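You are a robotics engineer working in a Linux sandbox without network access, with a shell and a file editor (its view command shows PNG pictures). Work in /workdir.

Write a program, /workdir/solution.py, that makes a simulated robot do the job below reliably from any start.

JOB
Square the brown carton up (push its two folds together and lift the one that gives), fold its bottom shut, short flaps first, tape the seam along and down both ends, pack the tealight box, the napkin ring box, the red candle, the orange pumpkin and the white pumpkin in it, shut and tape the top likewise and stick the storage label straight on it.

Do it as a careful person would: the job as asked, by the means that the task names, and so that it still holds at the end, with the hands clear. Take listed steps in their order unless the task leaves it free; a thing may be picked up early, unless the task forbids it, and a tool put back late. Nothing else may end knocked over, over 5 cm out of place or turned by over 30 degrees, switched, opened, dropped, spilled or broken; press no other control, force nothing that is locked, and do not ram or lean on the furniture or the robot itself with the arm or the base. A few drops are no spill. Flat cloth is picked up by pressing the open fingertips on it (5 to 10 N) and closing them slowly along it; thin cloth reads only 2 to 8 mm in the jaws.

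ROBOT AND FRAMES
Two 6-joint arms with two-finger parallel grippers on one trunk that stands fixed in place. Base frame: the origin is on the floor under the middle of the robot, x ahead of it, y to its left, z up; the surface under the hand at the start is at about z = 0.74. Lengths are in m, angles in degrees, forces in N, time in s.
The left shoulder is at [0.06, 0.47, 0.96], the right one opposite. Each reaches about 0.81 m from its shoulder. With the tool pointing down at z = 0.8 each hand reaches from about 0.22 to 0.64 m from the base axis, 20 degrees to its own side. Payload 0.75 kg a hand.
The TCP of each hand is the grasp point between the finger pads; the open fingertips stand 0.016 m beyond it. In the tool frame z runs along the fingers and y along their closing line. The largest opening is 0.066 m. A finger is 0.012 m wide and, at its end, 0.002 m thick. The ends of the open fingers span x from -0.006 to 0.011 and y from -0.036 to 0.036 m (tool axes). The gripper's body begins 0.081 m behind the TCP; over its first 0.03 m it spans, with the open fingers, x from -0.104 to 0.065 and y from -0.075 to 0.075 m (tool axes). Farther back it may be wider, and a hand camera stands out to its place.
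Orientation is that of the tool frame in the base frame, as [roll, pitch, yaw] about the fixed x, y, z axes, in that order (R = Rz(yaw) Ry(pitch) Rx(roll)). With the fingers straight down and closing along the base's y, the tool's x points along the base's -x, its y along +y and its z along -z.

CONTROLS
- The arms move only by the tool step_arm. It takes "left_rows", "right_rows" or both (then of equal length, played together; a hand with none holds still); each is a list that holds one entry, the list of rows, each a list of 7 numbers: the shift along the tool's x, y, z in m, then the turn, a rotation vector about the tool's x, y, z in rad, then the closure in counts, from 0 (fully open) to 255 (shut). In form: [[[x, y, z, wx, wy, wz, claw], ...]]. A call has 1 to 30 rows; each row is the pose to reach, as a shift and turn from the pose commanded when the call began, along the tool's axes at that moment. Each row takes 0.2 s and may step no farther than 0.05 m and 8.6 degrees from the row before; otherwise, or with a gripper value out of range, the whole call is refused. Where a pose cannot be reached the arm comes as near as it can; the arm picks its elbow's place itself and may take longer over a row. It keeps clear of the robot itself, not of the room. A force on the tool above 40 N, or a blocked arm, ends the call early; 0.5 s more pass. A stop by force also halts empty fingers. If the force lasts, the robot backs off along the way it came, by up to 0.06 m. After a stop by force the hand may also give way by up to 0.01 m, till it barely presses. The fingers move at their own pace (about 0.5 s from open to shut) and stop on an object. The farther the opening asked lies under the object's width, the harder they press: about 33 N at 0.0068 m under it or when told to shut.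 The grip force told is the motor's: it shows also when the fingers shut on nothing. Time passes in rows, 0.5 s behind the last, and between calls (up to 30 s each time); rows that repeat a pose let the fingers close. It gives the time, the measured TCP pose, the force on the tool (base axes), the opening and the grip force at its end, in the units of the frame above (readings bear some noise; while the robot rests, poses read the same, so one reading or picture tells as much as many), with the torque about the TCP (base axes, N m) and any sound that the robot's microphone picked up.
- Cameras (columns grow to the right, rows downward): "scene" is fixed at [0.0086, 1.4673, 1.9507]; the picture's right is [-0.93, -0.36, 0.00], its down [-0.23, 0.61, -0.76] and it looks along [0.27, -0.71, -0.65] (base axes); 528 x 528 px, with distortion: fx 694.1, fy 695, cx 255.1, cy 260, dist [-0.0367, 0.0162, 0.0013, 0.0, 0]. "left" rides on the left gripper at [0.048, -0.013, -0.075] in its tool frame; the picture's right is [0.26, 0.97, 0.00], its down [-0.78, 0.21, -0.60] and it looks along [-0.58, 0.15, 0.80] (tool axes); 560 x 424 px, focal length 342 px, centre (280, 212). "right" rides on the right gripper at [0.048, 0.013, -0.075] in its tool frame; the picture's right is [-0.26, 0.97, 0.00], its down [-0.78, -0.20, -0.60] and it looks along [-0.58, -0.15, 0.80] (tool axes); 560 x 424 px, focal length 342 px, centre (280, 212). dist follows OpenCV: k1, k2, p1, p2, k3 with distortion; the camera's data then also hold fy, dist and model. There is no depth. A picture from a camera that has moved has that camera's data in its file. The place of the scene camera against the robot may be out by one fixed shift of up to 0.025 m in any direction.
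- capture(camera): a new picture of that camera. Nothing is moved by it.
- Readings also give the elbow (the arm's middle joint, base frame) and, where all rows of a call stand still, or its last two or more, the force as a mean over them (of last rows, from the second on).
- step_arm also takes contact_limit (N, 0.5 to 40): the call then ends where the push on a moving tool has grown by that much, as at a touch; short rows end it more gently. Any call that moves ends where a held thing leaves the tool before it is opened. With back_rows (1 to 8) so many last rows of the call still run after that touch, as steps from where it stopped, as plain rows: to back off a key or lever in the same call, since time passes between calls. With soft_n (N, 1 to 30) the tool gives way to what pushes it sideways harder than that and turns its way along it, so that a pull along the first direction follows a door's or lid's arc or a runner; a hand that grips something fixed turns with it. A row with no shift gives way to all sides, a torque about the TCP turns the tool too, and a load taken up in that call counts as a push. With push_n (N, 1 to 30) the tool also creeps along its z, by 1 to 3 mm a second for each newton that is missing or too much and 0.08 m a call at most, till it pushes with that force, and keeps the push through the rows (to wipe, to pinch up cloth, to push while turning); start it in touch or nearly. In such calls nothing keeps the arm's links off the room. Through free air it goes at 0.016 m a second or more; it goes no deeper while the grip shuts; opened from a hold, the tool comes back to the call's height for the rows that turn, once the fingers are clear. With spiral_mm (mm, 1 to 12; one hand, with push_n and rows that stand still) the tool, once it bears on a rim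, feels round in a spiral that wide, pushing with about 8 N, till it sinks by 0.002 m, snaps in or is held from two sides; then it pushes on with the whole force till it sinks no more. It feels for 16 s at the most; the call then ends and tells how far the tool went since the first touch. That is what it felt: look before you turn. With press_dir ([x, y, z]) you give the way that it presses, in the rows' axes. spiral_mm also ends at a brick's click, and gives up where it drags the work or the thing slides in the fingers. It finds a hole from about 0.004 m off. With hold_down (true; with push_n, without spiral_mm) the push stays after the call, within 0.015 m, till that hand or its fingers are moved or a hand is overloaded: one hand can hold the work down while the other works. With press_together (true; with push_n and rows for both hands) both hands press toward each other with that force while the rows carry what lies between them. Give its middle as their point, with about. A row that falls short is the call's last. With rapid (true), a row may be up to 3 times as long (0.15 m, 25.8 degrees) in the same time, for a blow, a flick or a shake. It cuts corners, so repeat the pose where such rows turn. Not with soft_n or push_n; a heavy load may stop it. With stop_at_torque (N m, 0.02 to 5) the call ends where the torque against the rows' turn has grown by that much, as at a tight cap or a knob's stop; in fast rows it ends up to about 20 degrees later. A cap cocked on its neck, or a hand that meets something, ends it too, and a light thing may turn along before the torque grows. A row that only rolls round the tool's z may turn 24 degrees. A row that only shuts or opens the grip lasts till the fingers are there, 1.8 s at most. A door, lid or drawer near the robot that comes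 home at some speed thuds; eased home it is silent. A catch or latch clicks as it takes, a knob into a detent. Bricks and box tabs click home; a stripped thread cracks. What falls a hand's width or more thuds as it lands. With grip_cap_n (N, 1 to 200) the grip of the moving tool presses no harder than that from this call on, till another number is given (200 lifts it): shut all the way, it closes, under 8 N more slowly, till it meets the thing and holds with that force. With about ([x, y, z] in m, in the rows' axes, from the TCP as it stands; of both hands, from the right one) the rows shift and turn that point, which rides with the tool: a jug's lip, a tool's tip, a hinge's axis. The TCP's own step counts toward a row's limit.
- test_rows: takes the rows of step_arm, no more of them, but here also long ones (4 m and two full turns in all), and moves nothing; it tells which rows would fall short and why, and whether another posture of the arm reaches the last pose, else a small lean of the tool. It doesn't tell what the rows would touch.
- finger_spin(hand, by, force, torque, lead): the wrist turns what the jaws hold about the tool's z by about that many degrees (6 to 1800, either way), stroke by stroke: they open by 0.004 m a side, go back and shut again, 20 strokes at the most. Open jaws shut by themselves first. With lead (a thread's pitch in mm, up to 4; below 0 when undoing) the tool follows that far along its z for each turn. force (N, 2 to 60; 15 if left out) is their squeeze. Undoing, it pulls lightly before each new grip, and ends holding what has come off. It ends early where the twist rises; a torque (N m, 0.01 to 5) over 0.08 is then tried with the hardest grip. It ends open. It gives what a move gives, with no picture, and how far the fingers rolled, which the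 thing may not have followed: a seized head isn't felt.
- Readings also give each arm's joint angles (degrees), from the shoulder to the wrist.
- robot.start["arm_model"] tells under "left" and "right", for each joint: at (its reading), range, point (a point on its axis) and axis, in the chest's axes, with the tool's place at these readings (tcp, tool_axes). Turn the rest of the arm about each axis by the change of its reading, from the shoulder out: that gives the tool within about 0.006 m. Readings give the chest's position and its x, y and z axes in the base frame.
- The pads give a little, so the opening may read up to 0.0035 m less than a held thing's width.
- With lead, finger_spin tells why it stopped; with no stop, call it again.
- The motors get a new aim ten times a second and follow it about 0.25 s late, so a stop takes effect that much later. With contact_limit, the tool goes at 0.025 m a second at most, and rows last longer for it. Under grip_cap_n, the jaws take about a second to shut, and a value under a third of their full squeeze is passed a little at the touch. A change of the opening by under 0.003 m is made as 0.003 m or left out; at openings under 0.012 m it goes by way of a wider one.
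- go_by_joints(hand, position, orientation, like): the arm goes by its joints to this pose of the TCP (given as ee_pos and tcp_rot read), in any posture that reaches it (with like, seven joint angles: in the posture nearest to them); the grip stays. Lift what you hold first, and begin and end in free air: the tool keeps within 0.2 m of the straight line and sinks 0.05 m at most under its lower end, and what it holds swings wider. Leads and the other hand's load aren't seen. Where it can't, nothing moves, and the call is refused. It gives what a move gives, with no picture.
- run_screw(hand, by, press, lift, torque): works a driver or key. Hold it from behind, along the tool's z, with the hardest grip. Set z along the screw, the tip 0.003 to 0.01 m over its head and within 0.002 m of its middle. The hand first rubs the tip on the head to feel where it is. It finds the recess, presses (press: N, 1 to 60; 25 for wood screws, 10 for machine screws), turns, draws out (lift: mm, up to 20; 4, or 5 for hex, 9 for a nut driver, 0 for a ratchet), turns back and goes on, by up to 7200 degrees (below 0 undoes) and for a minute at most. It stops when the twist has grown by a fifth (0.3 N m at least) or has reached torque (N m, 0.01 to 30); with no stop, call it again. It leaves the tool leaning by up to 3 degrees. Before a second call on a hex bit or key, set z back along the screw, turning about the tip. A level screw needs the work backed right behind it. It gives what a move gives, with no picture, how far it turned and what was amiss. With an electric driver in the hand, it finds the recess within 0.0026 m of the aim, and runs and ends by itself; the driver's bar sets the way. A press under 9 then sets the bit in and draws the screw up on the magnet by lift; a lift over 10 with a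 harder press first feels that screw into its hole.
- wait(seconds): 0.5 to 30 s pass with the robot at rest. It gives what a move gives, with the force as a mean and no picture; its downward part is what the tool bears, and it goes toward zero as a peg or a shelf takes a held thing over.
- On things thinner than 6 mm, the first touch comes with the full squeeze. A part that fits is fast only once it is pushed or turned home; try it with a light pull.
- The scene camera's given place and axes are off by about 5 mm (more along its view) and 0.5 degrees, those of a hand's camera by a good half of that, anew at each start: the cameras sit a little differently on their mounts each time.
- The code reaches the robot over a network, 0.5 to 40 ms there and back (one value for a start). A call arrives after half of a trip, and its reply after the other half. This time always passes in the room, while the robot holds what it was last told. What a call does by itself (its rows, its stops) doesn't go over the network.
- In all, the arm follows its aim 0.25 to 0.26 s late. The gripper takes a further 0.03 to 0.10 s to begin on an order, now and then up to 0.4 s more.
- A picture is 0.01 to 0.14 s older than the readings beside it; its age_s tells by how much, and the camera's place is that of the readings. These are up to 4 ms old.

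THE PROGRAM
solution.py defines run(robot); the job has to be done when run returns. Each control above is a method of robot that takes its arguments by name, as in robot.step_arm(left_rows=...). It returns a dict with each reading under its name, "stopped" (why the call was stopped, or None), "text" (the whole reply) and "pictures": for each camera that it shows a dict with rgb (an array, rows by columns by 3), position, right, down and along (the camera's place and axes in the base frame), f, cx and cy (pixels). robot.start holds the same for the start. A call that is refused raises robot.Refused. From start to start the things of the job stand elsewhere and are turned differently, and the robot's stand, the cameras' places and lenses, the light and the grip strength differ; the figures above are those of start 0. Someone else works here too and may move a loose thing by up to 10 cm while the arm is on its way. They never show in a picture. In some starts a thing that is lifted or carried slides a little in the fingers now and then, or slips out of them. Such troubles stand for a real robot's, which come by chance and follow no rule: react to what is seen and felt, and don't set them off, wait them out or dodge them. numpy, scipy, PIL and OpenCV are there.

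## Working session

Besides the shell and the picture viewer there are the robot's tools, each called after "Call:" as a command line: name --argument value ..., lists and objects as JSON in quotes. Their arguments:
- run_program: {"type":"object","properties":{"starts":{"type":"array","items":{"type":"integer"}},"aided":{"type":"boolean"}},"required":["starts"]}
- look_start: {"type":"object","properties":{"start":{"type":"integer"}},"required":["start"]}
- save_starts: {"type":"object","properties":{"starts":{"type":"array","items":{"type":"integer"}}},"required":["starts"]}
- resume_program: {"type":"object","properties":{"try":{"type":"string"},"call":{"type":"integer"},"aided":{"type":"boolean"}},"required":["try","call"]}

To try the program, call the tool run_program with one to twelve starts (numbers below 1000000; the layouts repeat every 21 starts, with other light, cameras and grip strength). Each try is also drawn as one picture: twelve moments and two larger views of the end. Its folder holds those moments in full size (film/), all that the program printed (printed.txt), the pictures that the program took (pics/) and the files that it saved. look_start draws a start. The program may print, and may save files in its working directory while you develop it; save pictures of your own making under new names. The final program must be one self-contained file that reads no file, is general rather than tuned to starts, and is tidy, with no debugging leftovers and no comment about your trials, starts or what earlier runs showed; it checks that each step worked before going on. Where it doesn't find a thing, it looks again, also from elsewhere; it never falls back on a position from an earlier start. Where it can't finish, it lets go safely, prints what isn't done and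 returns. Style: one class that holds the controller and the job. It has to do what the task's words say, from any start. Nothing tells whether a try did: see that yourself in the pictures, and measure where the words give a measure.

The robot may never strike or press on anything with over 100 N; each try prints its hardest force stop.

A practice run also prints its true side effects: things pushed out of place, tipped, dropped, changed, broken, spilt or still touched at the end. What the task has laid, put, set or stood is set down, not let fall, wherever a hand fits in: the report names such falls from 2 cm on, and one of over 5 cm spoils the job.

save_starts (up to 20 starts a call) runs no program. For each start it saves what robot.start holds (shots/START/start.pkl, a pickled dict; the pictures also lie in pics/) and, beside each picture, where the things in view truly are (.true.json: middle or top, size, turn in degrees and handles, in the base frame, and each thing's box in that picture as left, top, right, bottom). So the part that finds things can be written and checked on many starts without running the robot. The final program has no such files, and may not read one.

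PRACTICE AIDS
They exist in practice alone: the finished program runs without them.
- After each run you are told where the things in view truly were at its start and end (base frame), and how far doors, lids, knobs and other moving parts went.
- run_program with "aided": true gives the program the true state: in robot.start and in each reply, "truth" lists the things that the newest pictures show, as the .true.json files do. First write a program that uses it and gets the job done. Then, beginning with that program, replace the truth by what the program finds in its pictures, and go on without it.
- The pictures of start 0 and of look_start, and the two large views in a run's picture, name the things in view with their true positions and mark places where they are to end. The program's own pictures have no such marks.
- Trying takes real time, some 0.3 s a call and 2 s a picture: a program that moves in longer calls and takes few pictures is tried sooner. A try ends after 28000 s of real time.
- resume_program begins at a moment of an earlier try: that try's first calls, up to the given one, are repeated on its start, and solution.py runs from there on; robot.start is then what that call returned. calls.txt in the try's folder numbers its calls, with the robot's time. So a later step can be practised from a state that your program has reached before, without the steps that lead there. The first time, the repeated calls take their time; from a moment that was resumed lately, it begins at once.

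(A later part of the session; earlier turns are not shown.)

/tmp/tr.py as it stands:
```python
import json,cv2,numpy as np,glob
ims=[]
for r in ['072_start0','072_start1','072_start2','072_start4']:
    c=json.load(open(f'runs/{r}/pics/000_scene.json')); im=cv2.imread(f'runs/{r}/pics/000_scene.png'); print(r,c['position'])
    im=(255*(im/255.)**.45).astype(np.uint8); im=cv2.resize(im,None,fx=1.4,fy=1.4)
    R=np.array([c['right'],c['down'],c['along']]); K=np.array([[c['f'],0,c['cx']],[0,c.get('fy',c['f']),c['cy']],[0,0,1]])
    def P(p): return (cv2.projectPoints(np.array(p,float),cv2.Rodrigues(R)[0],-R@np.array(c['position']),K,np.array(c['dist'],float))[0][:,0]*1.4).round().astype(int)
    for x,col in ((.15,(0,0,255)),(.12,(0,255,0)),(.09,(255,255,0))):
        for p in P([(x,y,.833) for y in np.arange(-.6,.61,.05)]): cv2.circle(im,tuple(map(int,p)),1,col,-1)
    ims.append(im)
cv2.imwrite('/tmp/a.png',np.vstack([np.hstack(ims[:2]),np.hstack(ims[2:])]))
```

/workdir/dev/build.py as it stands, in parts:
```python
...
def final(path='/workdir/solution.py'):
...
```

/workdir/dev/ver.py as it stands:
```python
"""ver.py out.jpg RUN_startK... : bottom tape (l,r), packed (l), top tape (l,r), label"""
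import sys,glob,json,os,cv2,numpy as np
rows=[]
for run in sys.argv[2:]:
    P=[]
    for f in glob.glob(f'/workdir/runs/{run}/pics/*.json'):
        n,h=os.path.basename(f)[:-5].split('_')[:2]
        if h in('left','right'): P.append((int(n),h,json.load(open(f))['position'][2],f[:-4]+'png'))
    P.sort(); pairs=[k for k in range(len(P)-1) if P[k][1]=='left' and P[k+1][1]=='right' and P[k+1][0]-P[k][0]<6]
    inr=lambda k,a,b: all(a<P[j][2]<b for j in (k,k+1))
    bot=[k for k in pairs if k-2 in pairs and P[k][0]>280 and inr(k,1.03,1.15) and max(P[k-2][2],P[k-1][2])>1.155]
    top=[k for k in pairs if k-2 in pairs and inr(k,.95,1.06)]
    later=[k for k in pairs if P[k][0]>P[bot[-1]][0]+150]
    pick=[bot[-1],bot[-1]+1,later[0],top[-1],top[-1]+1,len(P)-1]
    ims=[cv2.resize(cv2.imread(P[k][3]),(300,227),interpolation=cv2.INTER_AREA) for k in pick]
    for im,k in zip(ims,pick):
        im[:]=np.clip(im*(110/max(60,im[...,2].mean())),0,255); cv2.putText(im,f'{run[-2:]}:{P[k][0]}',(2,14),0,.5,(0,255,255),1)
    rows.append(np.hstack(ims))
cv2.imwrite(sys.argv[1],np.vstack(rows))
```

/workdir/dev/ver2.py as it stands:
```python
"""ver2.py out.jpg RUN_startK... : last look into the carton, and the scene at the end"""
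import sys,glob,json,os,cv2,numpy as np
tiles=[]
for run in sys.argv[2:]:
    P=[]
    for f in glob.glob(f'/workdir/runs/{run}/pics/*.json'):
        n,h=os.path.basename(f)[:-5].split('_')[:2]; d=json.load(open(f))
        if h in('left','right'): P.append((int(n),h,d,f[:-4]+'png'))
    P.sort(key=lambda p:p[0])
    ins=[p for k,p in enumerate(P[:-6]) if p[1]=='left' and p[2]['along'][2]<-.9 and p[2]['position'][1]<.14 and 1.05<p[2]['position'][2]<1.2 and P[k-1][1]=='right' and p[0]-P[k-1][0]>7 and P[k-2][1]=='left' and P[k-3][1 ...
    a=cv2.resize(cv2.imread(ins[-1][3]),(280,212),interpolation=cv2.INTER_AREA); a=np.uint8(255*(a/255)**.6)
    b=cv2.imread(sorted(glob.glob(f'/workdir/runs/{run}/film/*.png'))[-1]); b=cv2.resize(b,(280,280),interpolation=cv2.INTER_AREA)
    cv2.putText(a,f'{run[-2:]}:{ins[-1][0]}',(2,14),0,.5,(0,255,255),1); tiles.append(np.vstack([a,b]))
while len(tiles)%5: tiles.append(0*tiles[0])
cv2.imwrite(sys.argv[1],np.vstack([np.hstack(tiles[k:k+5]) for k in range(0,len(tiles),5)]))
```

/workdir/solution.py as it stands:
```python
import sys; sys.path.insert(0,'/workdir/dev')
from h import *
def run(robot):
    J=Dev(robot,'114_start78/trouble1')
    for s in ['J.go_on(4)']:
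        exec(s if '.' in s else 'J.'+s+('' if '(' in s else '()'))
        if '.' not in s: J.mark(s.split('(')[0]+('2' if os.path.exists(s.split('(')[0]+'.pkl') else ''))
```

```bash
cd /workdir/dev; (STEPS=work timeout 550 python3 sim.py 0 > /tmp/s0.txt 2>&1 & STEPS=work timeout 550 python3 sim.py 5 > /tmp/s5.txt 2>&1; wait); tail -n 2 /tmp/s0.txt /tmp/s5.txt | cut -c1-200; python3 -c "import build; build.final()"; cp ../solution.py final_117.py; wc ../solution.py; diff final_113.py final_117.py | head -80; python3 -m pyflakes ../solution.py 2>&1 | head
```

```text
==> /tmp/s0.txt <==
0 ok t=918 calls=472 cpu=76 {'ft': '39,-5,37', 'arms_work': 3, 'lift': 2, 'up': ' 76:50 76:32', 'roll': ' 80,0,0:38 65,0,15:17', 'tuck': ' 56 57', 'lay': 2, 'twist': 0.43, 'pftl': '38,-3,38', 'lower':

==> /tmp/s5.txt <==
5 ok t=938 calls=484 cpu=82 {'ft': '38,-6,35', 'arms_work': 3, 'twist': 0.43, 'up': ' 76:50 76:50', 'roll': ' 80,0,0:38 65,0,15:17', 'tuck': ' 57 56', 'pftl': '38,-3,38', 'lower': -1, 'fl': '38,-4,36'
2600 lines ([], [])
  2600  16880 141876 ../solution.py
1548,1549c1548
<             touch = at_tip([*corner * HALF, TOP - 0.038] - (0.016 if slant else 0.02) * out,
<                            turn(turn(Z, slant) @ across, lean) @ aim(-Z, jaws * across))
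---
>             touch = at_tip([*corner * HALF, TOP - 0.038] - 0.022 * out, turn(turn(Z, slant) @ across, lean) @ aim(-Z, jaws * across))
1568c1567
<             self.clamp_and_lead(choices(*choice), way(choice[0]))
---
>             self.clamp_and_lead(choices(*choice), way(choice[0]), 0.03)
1603c1602
<     def clamp_and_lead(self, choices, places):
---
>     def clamp_and_lead(self, choices, places, play=0.015):
1618c1617
<             if not -0.015 < np.linalg.norm(self.tip("left") - self.tip("right")) - np.linalg.norm(spans[stage]) < 0.03:
---
>             if not -play < np.linalg.norm(self.tip("left") - self.tip("right")) - np.linalg.norm(spans[stage]) < 0.03:
1939c1938
<         gun, solids, ways = self.things[GUN], self.room(GUN, "table"), self.gun_slides([0], shunned)[:30]
---
>         gun, solids, ways = self.things[GUN], self.room(GUN, "table"), self.gun_slides([0], shunned)
1943c1942
<         def drag(hand, motion, lean, jaws):
---
>         def drag(hand, motion, leans, jaws):
1945,1946c1944,1945
<             start = at_tip(hub, turn(across, -lean) @ aim(-Z, turn(Z, jaws) @ across))
<             return [pose(0.05 * Z) @ start, start, motion @ start, pose(0.05 * Z) @ motion @ start]
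---
>             start, end = (at_tip(hub, turn(across, -lean) @ aim(-Z, turn(Z, jaws) @ across)) for lean in leans)
>             return [pose(0.05 * Z) @ start, start, motion @ end, pose(0.05 * Z) @ motion @ end]
1948,1949c1947,1948
<         stances = [*itertools.product((10, 30, 50), (0, 180)), *itertools.product([0], (45, -45, 90, -90, 135, -135))]
<         options = {hand: [(hand, way[-1], *stance) for way in ways for stance in stances] for hand in HANDS}
---
>         stances = [*itertools.product([(10, 10), (30, 30), (40, 25), (50, 30), (60, 45), (50, 50)], (0, 180)),
>                    *itertools.product([(0, 0)], (45, -45, 90, -90, 135, -135))]
1951c1950,1953
<         hand = "right" if self.can("right", drag, options["right"], solids) else "left"
---
>         for count, hand in itertools.product((6, 30), ("right", "left")):
>             choices = hand, drag, [(hand, way[-1], *stance) for way in ways[:count] for stance in stances], solids
>             if self.can(*choices):
>                 break
1954,1956c1956,1958
<         path = self.begin(hand, drag, options[hand], solids).path
<         self.move(0.04, **{hand: path[1]})
<         pull = 4 * unit((path[2] - path[1])[:3, 3] + 0.01 * Z) - 8 * Z
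---
>         plan = self.begin(*choices)
>         self.move(0.04, **{hand: plan.path[1]})
>         pull = 4 * unit(plan.option[1][:3, 3] + 0.01 * Z) - 8 * Z
1958,1959c1960,1961
<             self.move(0.05, pushes={hand: push}, **{hand: [path[stage]] * 2})
<         self.things[GUN] = path[2] @ inverse(path[1]) @ gun
---
>             self.move(0.05, pushes={hand: push}, **{hand: [plan.path[stage]] * 2})
>         self.things[GUN] = plan.option[1] @ gun
python3.13: No module named pyflakes
```

Call:
run_program --starts '[81,82,83,84,85,86,87,88,89,90]'

```text
start 81: the program ran to its end; ended at 1336 s after 781 calls; force stops 0; side effects: none; picture: runs/117_start81/film.png
truly, at the start (base frame, m): brown carton middle [0.398, -0.046, 0.742], turned -104.0 degrees; tealight box middle [0.357, 0.177, 0.758], turned 37.0 degrees; brown carton inside top [0.35, -0.035, 0.828], turned -104.0 degrees; napkin ring box middle [0.453, 0.341, 0.76], turned -84.0 degrees; red candle middle [0.476, 0.24, 0.761], turned -172.0 degrees; orange pumpkin middle [0.558, 0.248, 0.762], turned -95.0 degrees; white pumpkin middle [0.376, 0.355, 0.762], turned -83.0 degrees; storage label middle [0.667, -0.372, 0.815], turned -96.0 degrees; brown carton front bottom flap middle [0.302, -0.023, 0.742], turned to 0.0 degrees (shut 90.0, open 0.0); brown carton left wall middle [0.407, -0.012, 0.749], turned to 2.0 degrees (shut 90.0, open 0.0); brown carton left bottom flap middle [0.314, 0.01, 0.749], turned to 0.0 degrees (shut 90.0, open 0.0); brown carton back wall middle [0.358, -0.212, 0.752], turned to 178.0 degrees (shut 90.0, open 0.0); brown carton back bottom flap middle [0.262, -0.188, 0.752], turned to 0.0 degrees (shut 90.0, open 0.0); brown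 carton front top flap middle [0.494, -0.07, 0.742], turned to 0.0 degrees (shut 90.0, open 0.0); brown carton left top flap middle [0.499, -0.035, 0.749], turned to 0.0 degrees (shut 90.0, open 0.0); brown carton right wall middle [0.35, -0.246, 0.745], turned to 2.0 degrees (shut 90.0, open 0.0)
truly, at the end (base frame, m): brown carton middle [0.432, 0.0, 0.797], turned -55.0 degrees; storage label middle [0.394, -0.026, 0.855], turned 34.0 degrees; red tape gun middle [0.444, -0.499, 0.769], turned -12.0 degrees; brown carton right top flap middle [0.406, -0.115, 0.849], turned to 90.0 degrees (shut 90.0, open 0.0); brown carton right wall middle [0.431, -0.15, 0.797], turned to 89.3 degrees (shut 90.0, open 0.0); brown carton back top flap middle [0.326, -0.076, 0.853], turned to 90.2 degrees (shut 90.0, open 0.0); brown carton back wall middle [0.291, -0.101, 0.797], turned to 90.7 degrees (shut 90.0, open 0.0)
truly, parts that move: brown carton front bottom flap turns from 90 (shut) to 0 (open) degrees: 0 at the start, 0 to 90.3 on the way, 90 at the end; brown carton left wall turns from 90 (shut) to 0 (open) degrees: 2 at the start, 2 to 134.8 on the way, 89.3 at the end; brown carton left bottom flap turns from 90 (shut) to 0 (open) degrees: 0 at the start, 0 to 132.5 on the way, 89.7 at the end; brown carton back wall turns from 90 (shut) to 0 (open) degrees: 178 at the start, 45.2 to 178 on the way, 90.7 at the end; brown carton back bottom flap turns from 90 (shut) to 0 (open) degrees: 0 at the start, -0.2 to 90.3 on the way, 90 at the end; brown carton front top flap turns from 90 (shut) to 0 (open) degrees: 0 at the start, -0.5 to 90.3 on the way, 90.3 at the end; brown carton left top flap turns from 90 (shut) to 0 (open) degrees: 0 at the start,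 0 to 130.7 on the way, 90 at the end; brown carton right wall turns from 90 (shut) to 0 (open) degrees: 2 at the start, 2 to 134.8 on the way, 89.3 at the end
The carton is packed, taped and labelled.

start 82: the program ran to its end; ended at 1609 s after 970 calls; force stops 0; side effects: none; picture: runs/117_start82/film.png
truly, at the start (base frame, m): brown carton middle [0.424, 0.069, 0.742], turned -87.0 degrees; tealight box middle [0.639, 0.381, 0.758], turned 123.0 degrees; brown carton inside top [0.374, 0.066, 0.828], turned -87.0 degrees; napkin ring box middle [0.513, 0.346, 0.76], turned 27.0 degrees; red candle middle [0.371, 0.531, 0.761], turned 119.0 degrees; orange pumpkin middle [0.372, 0.278, 0.762], turned 177.0 degrees; white pumpkin middle [0.349, 0.398, 0.762], turned -99.0 degrees; storage label middle [0.674, -0.357, 0.815], turned -110.0 degrees; brown carton back bottom flap middle [0.334, -0.106, 0.752], turned to 0.0 degrees (shut 90.0, open 0.0); brown carton front bottom flap middle [0.325, 0.063, 0.742], turned to 0.0 degrees (shut 90.0, open 0.0); brown carton left bottom flap middle [0.327, 0.099, 0.749], turned to 0.0 degrees (shut 90.0, open 0.0); brown carton back wall middle [0.433, -0.101, 0.752], turned to 178.0 degrees (shut 90.0, open 0.0); brown carton left wall middle [0.422, 0.104, 0.749], turned to 2.0 degrees (shut 90.0, open 0.0); brown carton back top flap middle [0.532, -0.096, 0.752], turned to 0.0 degrees (shut 90.0, open 0.0); brown carton front top flap middle [0.523, 0.074, 0.742], turned to 0.0 degrees (shut 90.0, open 0.0); brown carton left top flap middle [0.517, 0.109, 0.749], turned to 0.0 degrees (shut 90.0, open 0.0)
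truly, at the end (base frame, m): brown carton middle [0.324, -0.125, 0.797], turned 114.0 degrees; storage label middle [0.441, -0.069, 0.855], turned 24.0 degrees; red tape gun middle [0.434, -0.314, 0.769], turned 7.0 degrees; brown carton left top flap middle [0.433, -0.16, 0.849], turned to 90.0 degrees (shut 90.0, open 0.0); brown carton left wall middle [0.452, -0.199, 0.797], turned to 88.0 degrees (shut 90.0, open 0.0); brown carton front top flap middle [0.364, -0.108, 0.853], turned to 90.2 degrees (shut 90.0, open 0.0); brown carton back top flap middle [0.441, -0.067, 0.853], turned to 90.3 degrees (shut 90.0, open 0.0)
truly, parts that move: brown carton back bottom flap turns from 90 (shut) to 0 (open) degrees: 0 at the start, 0 to 90.3 on the way, 90 at the end; brown carton front bottom flap turns from 90 (shut) to 0 (open) degrees: 0 at the start, 0 to 90.3 on the way, 90 at the end; brown carton left bottom flap turns from 90 (shut) to 0 (open) degrees: 0 at the start, 0 to 133.4 on the way, 89.7 at the end; brown carton back wall turns from 90 (shut) to 0 (open) degrees: 178 at the start, 46.1 to 178 on the way, 92 at the end; brown carton left wall turns from 90 (shut) to 0 (open) degrees: 2 at the start, 2 to 133.9 on the way, 88 at the end; brown carton back top flap turns from 90 (shut) to 0 (open) degrees: 0 at the start, -2.5 to 90.3 on the way, 90.3 at the end; brown carton front top flap turns from 90 (shut) to 0 (open) degrees: 0 at the start, 0 to 90.3 on the way, 90.2 at the end; brown carton left top flap turns from 90 (shut) to 0 (open) degrees: 0 at the start, 0 to 129 on the way, 90 at the end
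Trouble: the tape does not cover the seam and both ends.
The carton is packed, taped and labelled.

start 83: the program ran to its end; ended at 1311 s after 786 calls; force stops 0; side effects: none; picture: runs/117_start83/film.png
truly, at the start (base frame, m): brown carton middle [0.45, 0.135, 0.742], turned -90.0 degrees; tealight box middle [0.621, 0.337, 0.758], turned -147.0 degrees; brown carton inside top [0.4, 0.135, 0.828], turned -90.0 degrees; napkin ring box middle [0.518, 0.45, 0.76], turned 21.0 degrees; red candle middle [0.526, 0.321, 0.761], turned 33.0 degrees; orange pumpkin middle [0.339, 0.296, 0.762], turned 121.0 degrees; white pumpkin middle [0.316, 0.523, 0.762], turned -29.0 degrees; storage label middle [0.675, -0.29, 0.815], turned -90.0 degrees; brown carton back bottom flap middle [0.351, -0.035, 0.752], turned to 0.0 degrees (shut 90.0, open 0.0); brown carton front bottom flap middle [0.351, 0.135, 0.742], turned to 0.0 degrees (shut 90.0, open 0.0); brown carton back wall middle [0.45, -0.035, 0.752], turned to 178.0 degrees (shut 90.0, open 0.0); brown carton left bottom flap middle [0.355, 0.17, 0.749], turned to 0.0 degrees (shut 90.0, open 0.0); brown carton left wall middle [0.45, 0.17, 0.749], turned to 2.0 degrees (shut 90.0, open 0.0); brown carton back top flap middle [0.549, -0.035, 0.752], turned to 0.0 degrees (shut 90.0, open 0.0); brown carton front top flap middle [0.549, 0.135, 0.742], turned to 0.0 degrees (shut 90.0, open 0.0); brown carton left top flap middle [0.545, 0.17, 0.749], turned to 0.0 degrees (shut 90.0, open 0.0)
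truly, at the end (base frame, m): brown carton middle [0.449, 0.025, 0.797], turned -52.0 degrees; storage label middle [0.415, -0.002, 0.855], turned 38.0 degrees; red tape gun middle [0.428, -0.309, 0.769], turned 8.0 degrees; brown carton right top flap middle [0.43, -0.092, 0.849], turned to 90.0 degrees (shut 90.0, open 0.0); brown carton right wall middle [0.457, -0.125, 0.797], turned to 89.3 degrees (shut 90.0, open 0.0); brown carton back top flap middle [0.347, -0.057, 0.853], turned to 90.2 degrees (shut 90.0, open 0.0); brown carton back wall middle [0.314, -0.084, 0.797], turned to 90.7 degrees (shut 90.0, open 0.0); brown carton left top flap middle [0.333, 0.033, 0.849], turned to 90.0 degrees (shut 90.0, open 0.0); brown carton left wall middle [0.306, 0.066, 0.797], turned to 89.3 degrees (shut 90.0, open 0.0)
truly, parts that move: brown carton back bottom flap turns from 90 (shut) to 0 (open) degrees: 0 at the start, -0.1 to 90.3 on the way, 90 at the end; brown carton front bottom flap turns from 90 (shut) to 0 (open) degrees: 0 at the start, 0 to 90.3 on the way, 90 at the end; brown carton back wall turns from 90 (shut) to 0 (open) degrees: 178 at the start, 45 to 178 on the way, 90.7 at the end; brown carton left bottom flap turns from 90 (shut) to 0 (open) degrees: 0 at the start, 0 to 121.6 on the way, 89.7 at the end; brown carton left wall turns from 90 (shut) to 0 (open) degrees: 2 at the start, 2 to 135 on the way, 89.3 at the end; brown carton back top flap turns from 90 (shut) to 0 (open) degrees: 0 at the start, -2.4 to 90.3 on the way, 90.2 at the end; brown carton front top flap turns from 90 (shut) to 0 (open) degrees: 0 at the start, -0.2 to 90.3 on the way, 90.3 at the end; brown carton left top flap turns from 90 (shut) to 0 (open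) degrees: 0 at the start, 0 to 128.1 on the way, 90 at the end
The carton is packed, taped and labelled.

start 84: the program ran to its end; ended at 1259 s after 746 calls; force stops 0; side effects: none; picture: runs/117_start84/film.png
truly, at the start (base frame, m): brown carton middle [0.428, 0.234, 0.742], turned -93.0 degrees; tealight box middle [0.667, 0.209, 0.758], turned 122.0 degrees; brown carton inside top [0.378, 0.236, 0.828], turned -93.0 degrees; napkin ring box middle [0.525, 0.462, 0.76], turned 131.0 degrees; red candle middle [0.642, 0.417, 0.761], turned 70.0 degrees; orange pumpkin middle [0.35, 0.408, 0.762], turned -89.0 degrees; white pumpkin middle [0.343, 0.518, 0.762], turned -148.0 degrees; storage label middle [0.709, -0.256, 0.815], turned -104.0 degrees; brown carton back bottom flap middle [0.321, 0.069, 0.752], turned to 0.0 degrees (shut 90.0, open 0.0); brown carton back wall middle [0.42, 0.064, 0.752], turned to 178.0 degrees (shut 90.0, open 0.0); brown carton back top flap middle [0.519, 0.059, 0.752], turned to 0.0 degrees (shut 90.0, open 0.0); brown carton front bottom flap middle [0.329, 0.238, 0.742], turned to 0.0 degrees (shut 90.0, open 0.0); brown carton left bottom flap middle [0.335, 0.273, 0.749], turned to 0.0 degrees (shut 90.0, open 0.0); brown carton left wall middle [0.429, 0.269, 0.749], turned to 2.0 degrees (shut 90.0, open 0.0); brown carton front top flap middle [0.527, 0.229, 0.742], turned to 0.0 degrees (shut 90.0, open 0.0); brown carton left top flap middle [0.524, 0.264, 0.749], turned to 0.0 degrees (shut 90.0, open 0.0)
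truly, at the end (base frame, m): brown carton middle [0.446, 0.028, 0.797], turned -52.0 degrees; storage label middle [0.41, 0.0, 0.855], turned 37.0 degrees; red tape gun middle [0.484, -0.251, 0.769], turned 10.0 degrees; brown carton right top flap middle [0.426, -0.089, 0.849], turned to 90.0 degrees (shut 90.0, open 0.0); brown carton right wall middle [0.452, -0.123, 0.797], turned to 89.4 degrees (shut 90.0, open 0.0); brown carton back top flap middle [0.344, -0.054, 0.853], turned to 90.2 degrees (shut 90.0, open 0.0); brown carton back wall middle [0.31, -0.08, 0.797], turned to 90.6 degrees (shut 90.0, open 0.0); brown carton left top flap middle [0.33, 0.036, 0.849], turned to 90.0 degrees (shut 90.0, open 0.0); brown carton left wall middle [0.303, 0.07, 0.797], turned to 89.4 degrees (shut 90.0, open 0.0)
truly, parts that move: brown carton back bottom flap turns from 90 (shut) to 0 (open) degrees: 0 at the start, 0 to 90.3 on the way, 90 at the end; brown carton back wall turns from 90 (shut) to 0 (open) degrees: 178 at the start, 45 to 178 on the way, 90.6 at the end; brown carton back top flap turns from 90 (shut) to 0 (open) degrees: 0 at the start, -2.5 to 90.3 on the way, 90.2 at the end; brown carton front bottom flap turns from 90 (shut) to 0 (open) degrees: 0 at the start, 0 to 90.3 on the way, 90 at the end; brown carton left bottom flap turns from 90 (shut) to 0 (open) degrees: 0 at the start, 0 to 131.8 on the way, 89.7 at the end; brown carton left wall turns from 90 (shut) to 0 (open) degrees: 2 at the start, 2 to 135 on the way, 89.4 at the end; brown carton front top flap turns from 90 (shut) to 0 (open) degrees: 0 at the start, 0 to 90.3 on the way, 90.3 at the end; brown carton left top flap turns from 90 (shut) to 0 (open) degrees: 0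 at the start, 0 to 131.8 on the way, 90 at the end
The carton is packed, taped and labelled.

start 85: the program ran to its end; ended at 1304 s after 785 calls; force stops 0; side effects: none; picture: runs/117_start85/film.png
truly, at the start (base frame, m): brown carton middle [0.45, 0.085, 0.742], turned -90.0 degrees; tealight box middle [0.555, 0.48, 0.758], turned -160.0 degrees; brown carton inside top [0.4, 0.085, 0.828], turned -90.0 degrees; napkin ring box middle [0.46, 0.36, 0.76], turned 80.0 degrees; red candle middle [0.641, 0.157, 0.761], turned 159.0 degrees; orange pumpkin middle [0.371, 0.466, 0.762], turned -78.0 degrees; white pumpkin middle [0.514, 0.253, 0.762], turned 175.0 degrees; storage label middle [0.675, -0.34, 0.815], turned -90.0 degrees; brown carton back bottom flap middle [0.351, -0.085, 0.752], turned to 0.0 degrees (shut 90.0, open 0.0); brown carton right bottom flap middle [0.355, -0.12, 0.745], turned to -0.0 degrees (shut 90.0, open 0.0); brown carton back wall middle [0.45, -0.085, 0.752], turned to 178.0 degrees (shut 90.0, open 0.0); brown carton front bottom flap middle [0.351, 0.085, 0.742], turned to 0.0 degrees (shut 90.0, open 0.0); brown carton left bottom flap middle [0.355, 0.12, 0.749], turned to 0.0 degrees (shut 90.0, open 0.0); brown carton right wall middle [0.45, -0.12, 0.745], turned to 2.0 degrees (shut 90.0, open 0.0); brown carton left wall middle [0.45, 0.12, 0.749], turned to 2.0 degrees (shut 90.0, open 0.0); brown carton back top flap middle [0.549, -0.085, 0.752], turned to 0.0 degrees (shut 90.0, open 0.0)
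truly, at the end (base frame, m): brown carton middle [0.449, 0.022, 0.797], turned -52.0 degrees; storage label middle [0.415, -0.004, 0.855], turned 37.0 degrees; red tape gun middle [0.437, -0.359, 0.769], turned 7.0 degrees; brown carton right top flap middle [0.429, -0.093, 0.849], turned to 90.0 degrees (shut 90.0, open 0.0); brown carton right wall middle [0.455, -0.127, 0.797], turned to 89.8 degrees (shut 90.0, open 0.0); brown carton back top flap middle [0.346, -0.058, 0.853], turned to 90.2 degrees (shut 90.0, open 0.0); brown carton back wall middle [0.312, -0.085, 0.797], turned to 90.2 degrees (shut 90.0, open 0.0); brown carton left top flap middle [0.332, 0.031, 0.849], turned to 90.0 degrees (shut 90.0, open 0.0); brown carton left wall middle [0.305, 0.065, 0.797], turned to 89.8 degrees (shut 90.0, open 0.0)
truly, parts that move: brown carton back bottom flap turns from 90 (shut) to 0 (open) degrees: 0 at the start, -0.1 to 90.3 on the way, 90 at the end; brown carton right bottom flap turns from 90 (shut) to 0 (open) degrees: -0 at the start, -0 to 126 on the way, 89.7 at the end; brown carton back wall turns from 90 (shut) to 0 (open) degrees: 178 at the start, 45.4 to 178 on the way, 90.2 at the end; brown carton front bottom flap turns from 90 (shut) to 0 (open) degrees: 0 at the start, 0 to 90.3 on the way, 90 at the end; brown carton left bottom flap turns from 90 (shut) to 0 (open) degrees: 0 at the start, 0 to 129.1 on the way, 89.7 at the end; brown carton right wall turns from 90 (shut) to 0 (open) degrees: 2 at the start, 2 to 134.6 on the way, 89.8 at the end; brown carton left wall turns from 90 (shut) to 0 (open) degrees: 2 at the start, 2 to 134.6 on the way, 89.8 at the end; brown carton back top flap turns from 90 (shut) to 0 (open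) degrees: 0 at the start, -2.5 to 90.3 on the way, 90.2 at the end
The carton is packed, taped and labelled.

start 86: the program ran to its end; ended at 1337 s after 818 calls; force stops 0; side effects: none; picture: runs/117_start86/film.png
truly, at the start (base frame, m): brown carton middle [0.5, -0.015, 0.742], turned -90.0 degrees; tealight box middle [0.458, 0.287, 0.758], turned 24.0 degrees; brown carton inside top [0.45, -0.015, 0.828], turned -90.0 degrees; napkin ring box middle [0.707, 0.177, 0.76], turned -99.0 degrees; red candle middle [0.455, 0.159, 0.761], turned -153.0 degrees; orange pumpkin middle [0.454, 0.38, 0.762], turned 103.0 degrees; white pumpkin middle [0.367, 0.191, 0.762], turned 41.0 degrees; storage label middle [0.725, -0.44, 0.815], turned -90.0 degrees; brown carton back bottom flap middle [0.401, -0.185, 0.752], turned to 0.0 degrees (shut 90.0, open 0.0); brown carton front bottom flap middle [0.401, -0.015, 0.742], turned to 0.0 degrees (shut 90.0, open 0.0); brown carton left bottom flap middle [0.405, 0.02, 0.749], turned to 0.0 degrees (shut 90.0, open 0.0); brown carton back wall middle [0.5, -0.185, 0.752], turned to 178.0 degrees (shut 90.0, open 0.0); brown carton left wall middle [0.5, 0.02, 0.749], turned to 2.0 degrees (shut 90.0, open 0.0); brown carton back top flap middle [0.599, -0.185, 0.752], turned to 0.0 degrees (shut 90.0, open 0.0); brown carton front top flap middle [0.599, -0.015, 0.742], turned to 0.0 degrees (shut 90.0, open 0.0); brown carton left top flap middle [0.595, 0.02, 0.749], turned to 0.0 degrees (shut 90.0, open 0.0)
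truly, at the end (base frame, m): brown carton middle [0.467, 0.02, 0.797], turned -54.0 degrees; storage label middle [0.361, -0.059, 0.855], turned 36.0 degrees; red tape gun middle [0.479, -0.459, 0.769], turned 10.0 degrees; brown carton right top flap middle [0.443, -0.095, 0.849], turned to 90.0 degrees (shut 90.0, open 0.0); brown carton right wall middle [0.469, -0.13, 0.797], turned to 89.9 degrees (shut 90.0, open 0.0); brown carton back top flap middle [0.362, -0.058, 0.853], turned to 90.2 degrees (shut 90.0, open 0.0); brown carton back wall middle [0.327, -0.083, 0.797], turned to 90.1 degrees (shut 90.0, open 0.0); brown carton left wall middle [0.325, 0.066, 0.797], turned to 89.9 degrees (shut 90.0, open 0.0); brown carton left top flap middle [0.35, 0.031, 0.849], turned to 90.0 degrees (shut 90.0, open 0.0)
truly, parts that move: brown carton back bottom flap turns from 90 (shut) to 0 (open) degrees: 0 at the start, 0 to 90.3 on the way, 90 at the end; brown carton front bottom flap turns from 90 (shut) to 0 (open) degrees: 0 at the start, 0 to 90.3 on the way, 90 at the end; brown carton left bottom flap turns from 90 (shut) to 0 (open) degrees: 0 at the start, -0.1 to 132.6 on the way, 89.7 at the end; brown carton back wall turns from 90 (shut) to 0 (open) degrees: 178 at the start, 45 to 178 on the way, 90.1 at the end; brown carton left wall turns from 90 (shut) to 0 (open) degrees: 2 at the start, 2 to 135 on the way, 89.9 at the end; brown carton back top flap turns from 90 (shut) to 0 (open) degrees: 0 at the start, -2.5 to 90.3 on the way, 90.2 at the end; brown carton front top flap turns from 90 (shut) to 0 (open) degrees: 0 at the start, -0.1 to 90.3 on the way, 90.2 at the end; brown carton left top flap turns from 90 (shut) to 0 (open)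 degrees: 0 at the start, 0 to 130.8 on the way, 90 at the end
The carton is packed, taped and labelled.

start 87: the program ran to its end; ended at 1339 s after 803 calls; force stops 0; side effects: none; picture: runs/117_start87/film.png
truly, at the start (base frame, m): brown carton middle [0.466, -0.002, 0.742], turned -89.0 degrees; tealight box middle [0.663, 0.127, 0.758], turned 75.0 degrees; brown carton inside top [0.416, -0.003, 0.828], turned -89.0 degrees; napkin ring box middle [0.313, 0.279, 0.76], turned -95.0 degrees; red candle middle [0.636, 0.271, 0.761], turned -51.0 degrees; orange pumpkin middle [0.439, 0.178, 0.762], turned 4.0 degrees; white pumpkin middle [0.523, 0.253, 0.762], turned 107.0 degrees; storage label middle [0.777, -0.422, 0.815], turned -63.0 degrees; brown carton back bottom flap middle [0.371, -0.173, 0.752], turned to 0.0 degrees (shut 90.0, open 0.0); brown carton front bottom flap middle [0.367, -0.004, 0.742], turned to 0.0 degrees (shut 90.0, open 0.0); brown carton left bottom flap middle [0.37, 0.032, 0.749], turned to 0.0 degrees (shut 90.0, open 0.0); brown carton back wall middle [0.47, -0.171, 0.752], turned to 178.0 degrees (shut 90.0, open 0.0); brown carton left wall middle [0.465, 0.034, 0.749], turned to 2.0 degrees (shut 90.0, open 0.0); brown carton back top flap middle [0.568, -0.169, 0.752], turned to 0.0 degrees (shut 90.0, open 0.0); brown carton front top flap middle [0.565, 0.001, 0.742], turned to 0.0 degrees (shut 90.0, open 0.0); brown carton left top flap middle [0.56, 0.036, 0.749], turned to 0.0 degrees (shut 90.0, open 0.0)
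truly, at the end (base frame, m): brown carton middle [0.444, 0.018, 0.797], turned -52.0 degrees; storage label middle [0.412, -0.01, 0.855], turned 38.0 degrees; red tape gun middle [0.437, -0.395, 0.769], turned 2.0 degrees; brown carton right top flap middle [0.425, -0.099, 0.849], turned to 90.0 degrees (shut 90.0, open 0.0); brown carton right wall middle [0.452, -0.132, 0.797], turned to 89.3 degrees (shut 90.0, open 0.0); brown carton back top flap middle [0.343, -0.065, 0.853], turned to 90.2 degrees (shut 90.0, open 0.0); brown carton back wall middle [0.309, -0.092, 0.797], turned to 90.7 degrees (shut 90.0, open 0.0)
truly, parts that move: brown carton back bottom flap turns from 90 (shut) to 0 (open) degrees: 0 at the start, 0 to 90.3 on the way, 90 at the end; brown carton front bottom flap turns from 90 (shut) to 0 (open) degrees: 0 at the start, 0 to 90.3 on the way, 90 at the end; brown carton left bottom flap turns from 90 (shut) to 0 (open) degrees: 0 at the start, 0 to 129.5 on the way, 89.7 at the end; brown carton back wall turns from 90 (shut) to 0 (open) degrees: 178 at the start, 45 to 178 on the way, 90.7 at the end; brown carton left wall turns from 90 (shut) to 0 (open) degrees: 2 at the start, 2 to 135 on the way, 89.3 at the end; brown carton back top flap turns from 90 (shut) to 0 (open) degrees: 0 at the start, -2.5 to 90.3 on the way, 90.2 at the end; brown carton front top flap turns from 90 (shut) to 0 (open) degrees: 0 at the start, -0.1 to 90.3 on the way, 90.3 at the end; brown carton left top flap turns from 90 (shut) to 0 (open) degrees: 0 at the start, 0 to 127.8 on the way, 90 at the end
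The carton is packed, taped and labelled.

start 88: the program ran to its end; ended at 1346 s after 794 calls; force stops 0; side effects: none; picture: runs/117_start88/film.png
truly, at the start (base frame, m): brown carton middle [0.326, 0.064, 0.742], turned -86.0 degrees; tealight box middle [0.477, 0.435, 0.758], turned 132.0 degrees; brown carton inside top [0.277, 0.06, 0.828], turned -86.0 degrees; napkin ring box middle [0.307, 0.352, 0.76], turned 16.0 degrees; red candle middle [0.655, 0.123, 0.761], turned 97.0 degrees; orange pumpkin middle [0.438, 0.31, 0.762], turned 76.0 degrees; white pumpkin middle [0.572, 0.2, 0.762], turned 41.0 degrees; storage label middle [0.646, -0.39, 0.815], turned -91.0 degrees; brown carton back wall middle [0.34, -0.105, 0.752], turned to 178.0 degrees (shut 90.0, open 0.0); brown carton back top flap middle [0.438, -0.097, 0.752], turned to 0.0 degrees (shut 90.0, open 0.0); brown carton back bottom flap middle [0.241, -0.113, 0.752], turned to 0.0 degrees (shut 90.0, open 0.0); brown carton left wall middle [0.324, 0.099, 0.749], turned to 2.0 degrees (shut 90.0, open 0.0); brown carton front top flap middle [0.425, 0.072, 0.742], turned to 0.0 degrees (shut 90.0, open 0.0); brown carton front bottom flap middle [0.228, 0.057, 0.742], turned to 0.0 degrees (shut 90.0, open 0.0); brown carton left top flap middle [0.418, 0.107, 0.749], turned to 0.0 degrees (shut 90.0, open 0.0); brown carton left bottom flap middle [0.229, 0.092, 0.749], turned to 0.0 degrees (shut 90.0, open 0.0)
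truly, at the end (base frame, m): brown carton middle [0.436, 0.017, 0.797], turned -53.0 degrees; storage label middle [0.404, -0.01, 0.855], turned 38.0 degrees; red tape gun middle [0.404, -0.349, 0.769], turned 12.0 degrees; brown carton right top flap middle [0.414, -0.1, 0.849], turned to 90.0 degrees (shut 90.0, open 0.0); brown carton right wall middle [0.441, -0.134, 0.797], turned to 89.0 degrees (shut 90.0, open 0.0); brown carton back top flap middle [0.334, -0.064, 0.853], turned to 90.2 degrees (shut 90.0, open 0.0); brown carton back wall middle [0.299, -0.09, 0.797], turned to 91.0 degrees (shut 90.0, open 0.0); label feeder middle [0.673, -0.391, 0.777], turned -91.0 degrees
truly, parts that move: brown carton back wall turns from 90 (shut) to 0 (open) degrees: 178 at the start, 46.6 to 178 on the way, 91 at the end; brown carton back top flap turns from 90 (shut) to 0 (open) degrees: 0 at the start, -2.4 to 90.3 on the way, 90.2 at the end; brown carton back bottom flap turns from 90 (shut) to 0 (open) degrees: 0 at the start, 0 to 90.3 on the way, 90 at the end; brown carton left wall turns from 90 (shut) to 0 (open) degrees: 2 at the start, 2 to 133.4 on the way, 89 at the end; brown carton front top flap turns from 90 (shut) to 0 (open) degrees: 0 at the start, -0.2 to 90.3 on the way, 90.3 at the end; brown carton front bottom flap turns from 90 (shut) to 0 (open) degrees: 0 at the start, 0 to 90.3 on the way, 90 at the end; brown carton left top flap turns from 90 (shut) to 0 (open) degrees: 0 at the start, -0.1 to 129.7 on the way, 90 at the end; brown carton left bottom flap turns from 90 (shut) to 0 (open) degrees: 0 at the start, 0 to 128 on the way, 89.7 at the end
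Trouble: a move fell short: stopped in row 4 (left hand): the held thing left the tool; the commanded pose is now the measured one.
The carton is packed, taped and labelled.

start 89: the program ran to its end; ended at 1358 s after 800 calls; force stops 1, the hardest at 40 N; side effects: none; picture: runs/117_start89/film.png
truly, at the start (base frame, m): brown carton middle [0.45, -0.015, 0.742], turned -90.0 degrees; tealight box middle [0.5, 0.196, 0.758], turned 86.0 degrees; brown carton inside top [0.4, -0.015, 0.828], turned -90.0 degrees; napkin ring box middle [0.525, 0.389, 0.76], turned -142.0 degrees; red candle middle [0.638, 0.074, 0.761], turned 149.0 degrees; orange pumpkin middle [0.412, 0.186, 0.762], turned -51.0 degrees; white pumpkin middle [0.377, 0.388, 0.762], turned 151.0 degrees; storage label middle [0.675, -0.44, 0.815], turned -90.0 degrees; brown carton left bottom flap middle [0.355, 0.02, 0.749], turned to 0.0 degrees (shut 90.0, open 0.0); brown carton back bottom flap middle [0.351, -0.185, 0.752], turned to 0.0 degrees (shut 90.0, open 0.0); brown carton left wall middle [0.45, 0.02, 0.749], turned to 2.0 degrees (shut 90.0, open 0.0); brown carton front bottom flap middle [0.351, -0.015, 0.742], turned to 0.0 degrees (shut 90.0, open 0.0); brown carton right bottom flap middle [0.355, -0.22, 0.745], turned to -0.0 degrees (shut 90.0, open 0.0); brown carton back wall middle [0.45, -0.185, 0.752], turned to 178.0 degrees (shut 90.0, open 0.0); brown carton left top flap middle [0.545, 0.02, 0.749], turned to 0.0 degrees (shut 90.0, open 0.0); brown carton right wall middle [0.45, -0.22, 0.745], turned to 2.0 degrees (shut 90.0, open 0.0)
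truly, at the end (base frame, m): brown carton middle [0.446, 0.017, 0.797], turned -53.0 degrees; storage label middle [0.414, -0.009, 0.855], turned 37.0 degrees; red tape gun middle [0.422, -0.46, 0.769], turned 10.0 degrees; brown carton right top flap middle [0.425, -0.1, 0.849], turned to 90.0 degrees (shut 90.0, open 0.0); brown carton right wall middle [0.451, -0.134, 0.797], turned to 88.5 degrees (shut 90.0, open 0.0); brown carton back top flap middle [0.344, -0.065, 0.853], turned to 90.2 degrees (shut 90.0, open 0.0); brown carton back wall middle [0.31, -0.091, 0.797], turned to 91.5 degrees (shut 90.0, open 0.0)
truly, parts that move: brown carton left bottom flap turns from 90 (shut) to 0 (open) degrees: 0 at the start, 0 to 130.5 on the way, 89.7 at the end; brown carton back bottom flap turns from 90 (shut) to 0 (open) degrees: 0 at the start, -0.2 to 90.3 on the way, 90 at the end; brown carton left wall turns from 90 (shut) to 0 (open) degrees: 2 at the start, 2 to 135 on the way, 88.5 at the end; brown carton front bottom flap turns from 90 (shut) to 0 (open) degrees: 0 at the start, 0 to 90.3 on the way, 90 at the end; brown carton right bottom flap turns from 90 (shut) to 0 (open) degrees: -0 at the start, -0 to 128.2 on the way, 89.7 at the end; brown carton back wall turns from 90 (shut) to 0 (open) degrees: 178 at the start, 45 to 178 on the way, 91.5 at the end; brown carton left top flap turns from 90 (shut) to 0 (open) degrees: 0 at the start, 0 to 127.6 on the way, 90 at the end; brown carton right wall turns from 90 (shut) to 0 (open) degrees: 2 at the start, 2 to 135 on the way, 88.5 at the end
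Trouble: a move fell short: stopped in row 26 (right hand): the force on the tool passed its limit at 40 N (the readings are from after the stop); the commanded pose is now the measured one.
The carton is packed, taped and labelled.

start 90: the program ran to its end; ended at 1342 s after 792 calls; force stops 0; side effects: none; picture: runs/117_start90/film.png
truly, at the start (base frame, m): brown carton middle [0.419, 0.028, 0.742], turned -88.0 degrees; tealight box middle [0.494, 0.504, 0.758], turned -179.0 degrees; brown carton inside top [0.369, 0.026, 0.828], turned -88.0 degrees; napkin ring box middle [0.692, 0.147, 0.76], turned -78.0 degrees; red candle middle [0.472, 0.336, 0.761], turned -9.0 degrees; orange pumpkin middle [0.325, 0.465, 0.762], turned -76.0 degrees; white pumpkin middle [0.338, 0.261, 0.762], turned 51.0 degrees; storage label middle [0.675, -0.34, 0.815], turned -90.0 degrees; brown carton back bottom flap middle [0.326, -0.145, 0.752], turned to 0.0 degrees (shut 90.0, open 0.0); brown carton front bottom flap middle [0.32, 0.024, 0.742], turned to 0.0 degrees (shut 90.0, open 0.0); brown carton left bottom flap middle [0.322, 0.06, 0.749], turned to 0.0 degrees (shut 90.0, open 0.0); brown carton back wall middle [0.425, -0.142, 0.752], turned to 178.0 degrees (shut 90.0, open 0.0); brown carton left wall middle [0.417, 0.063, 0.749], turned to 2.0 degrees (shut 90.0, open 0.0); brown carton back top flap middle [0.524, -0.138, 0.752], turned to 0.0 degrees (shut 90.0, open 0.0); brown carton front top flap middle [0.517, 0.032, 0.742], turned to 0.0 degrees (shut 90.0, open 0.0); brown carton left top flap middle [0.512, 0.067, 0.749], turned to 0.0 degrees (shut 90.0, open 0.0)
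truly, at the end (base frame, m): brown carton middle [0.446, 0.023, 0.797], turned -52.0 degrees; storage label middle [0.413, -0.005, 0.855], turned 38.0 degrees; red tape gun middle [0.425, -0.359, 0.769], turned 8.0 degrees; brown carton right top flap middle [0.427, -0.096, 0.849], turned to 90.0 degrees (shut 90.0, open 0.0); brown carton right wall middle [0.455, -0.129, 0.797], turned to 87.7 degrees (shut 90.0, open 0.0); brown carton back top flap middle [0.347, -0.063, 0.853], turned to 90.2 degrees (shut 90.0, open 0.0); brown carton back wall middle [0.314, -0.089, 0.797], turned to 92.3 degrees (shut 90.0, open 0.0); brown carton left top flap middle [0.332, 0.03, 0.849], turned to 90.0 degrees (shut 90.0, open 0.0)
truly, parts that move: brown carton back bottom flap turns from 90 (shut) to 0 (open) degrees: 0 at the start, -0.4 to 90.3 on the way, 90 at the end; brown carton front bottom flap turns from 90 (shut) to 0 (open) degrees: 0 at the start, 0 to 90.3 on the way, 90 at the end; brown carton left bottom flap turns from 90 (shut) to 0 (open) degrees: 0 at the start, 0 to 128.3 on the way, 89.7 at the end; brown carton back wall turns from 90 (shut) to 0 (open) degrees: 178 at the start, 46.6 to 178 on the way, 92.3 at the end; brown carton left wall turns from 90 (shut) to 0 (open) degrees: 2 at the start, 2 to 133.4 on the way, 87.7 at the end; brown carton back top flap turns from 90 (shut) to 0 (open) degrees: 0 at the start, -2.5 to 90.3 on the way, 90.2 at the end; brown carton front top flap turns from 90 (shut) to 0 (open) degrees: 0 at the start, 0 to 90.3 on the way, 90.3 at the end; brown carton left top flap turns from 90 (shut) to 0 (open) degrees: 0 at the start, 0 to 128.8 on the way, 90 at the end
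The carton is packed, taped and labelled.
```

```bash
cd /workdir/dev; python3 ver.py /tmp/v117a.jpg 117_start8{1,2,3,4,5}; python3 ver.py /tmp/v117b.jpg 117_start8{6,7,8,9} 117_start90; python3 ver2.py /tmp/v117c.jpg 117_start8{1,2,3,4,5,6,7,8,9} 117_start90; python3 tr.py 117_start88 117_start89 113_start65; cat tr.py
```

```text
117_start88 call 467 t 797.0 wcsswcssscsssssscssssssssssssswcsswcscsssgggg|wsssswcswcsssswcscsssscsssssssssswcsswcswcsssscssssscsssssss [4.2, 0.0, 1.7, 2.7, 2.2, 0.7]
117_start89 call 707 t 1191.4 sssssssssssssssssssssssssssssssssssssssssgggg|wssssssswcswcsssssssswcswcswcswcswcswcswcswcswcswcscssssssss [1.2, 1.3, 1.5, 4.0, 6.5, 0.7]
113_start65 call 773 t 1256.1 sssssssssssssssssssssssssssssssssssssssssgggg|wssssssswcswcssssssssswcswcswcswcswcswcswcswcscssssssssssswc [1.2, 1.3, 1.6, 3.8, 3.9, 0.7]
"""tr.py RUN_startK... : where recover() ran in a final run"""
import sys,glob,os
for run in sys.argv[1:]:
    L=[l.split() for l in open(f'/workdir/runs/{run}/calls.txt')]; k=[l[3][0] for l in L]; t=[float(l[1]) for l in L]
    for i in range(3,len(L)):
        if k[i]=='w' and k[i-1]==k[i-2]=='g' and 2.9<t[i]-t[i-1]<3.6:
            print(run,'call',L[i][0],'t',t[i],''.join(k[max(0,i-45):i])+'|'+''.join(k[i:i+60]),[round(t[j]-t[j-1],1) for j in range(i-9,i-3)])
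```

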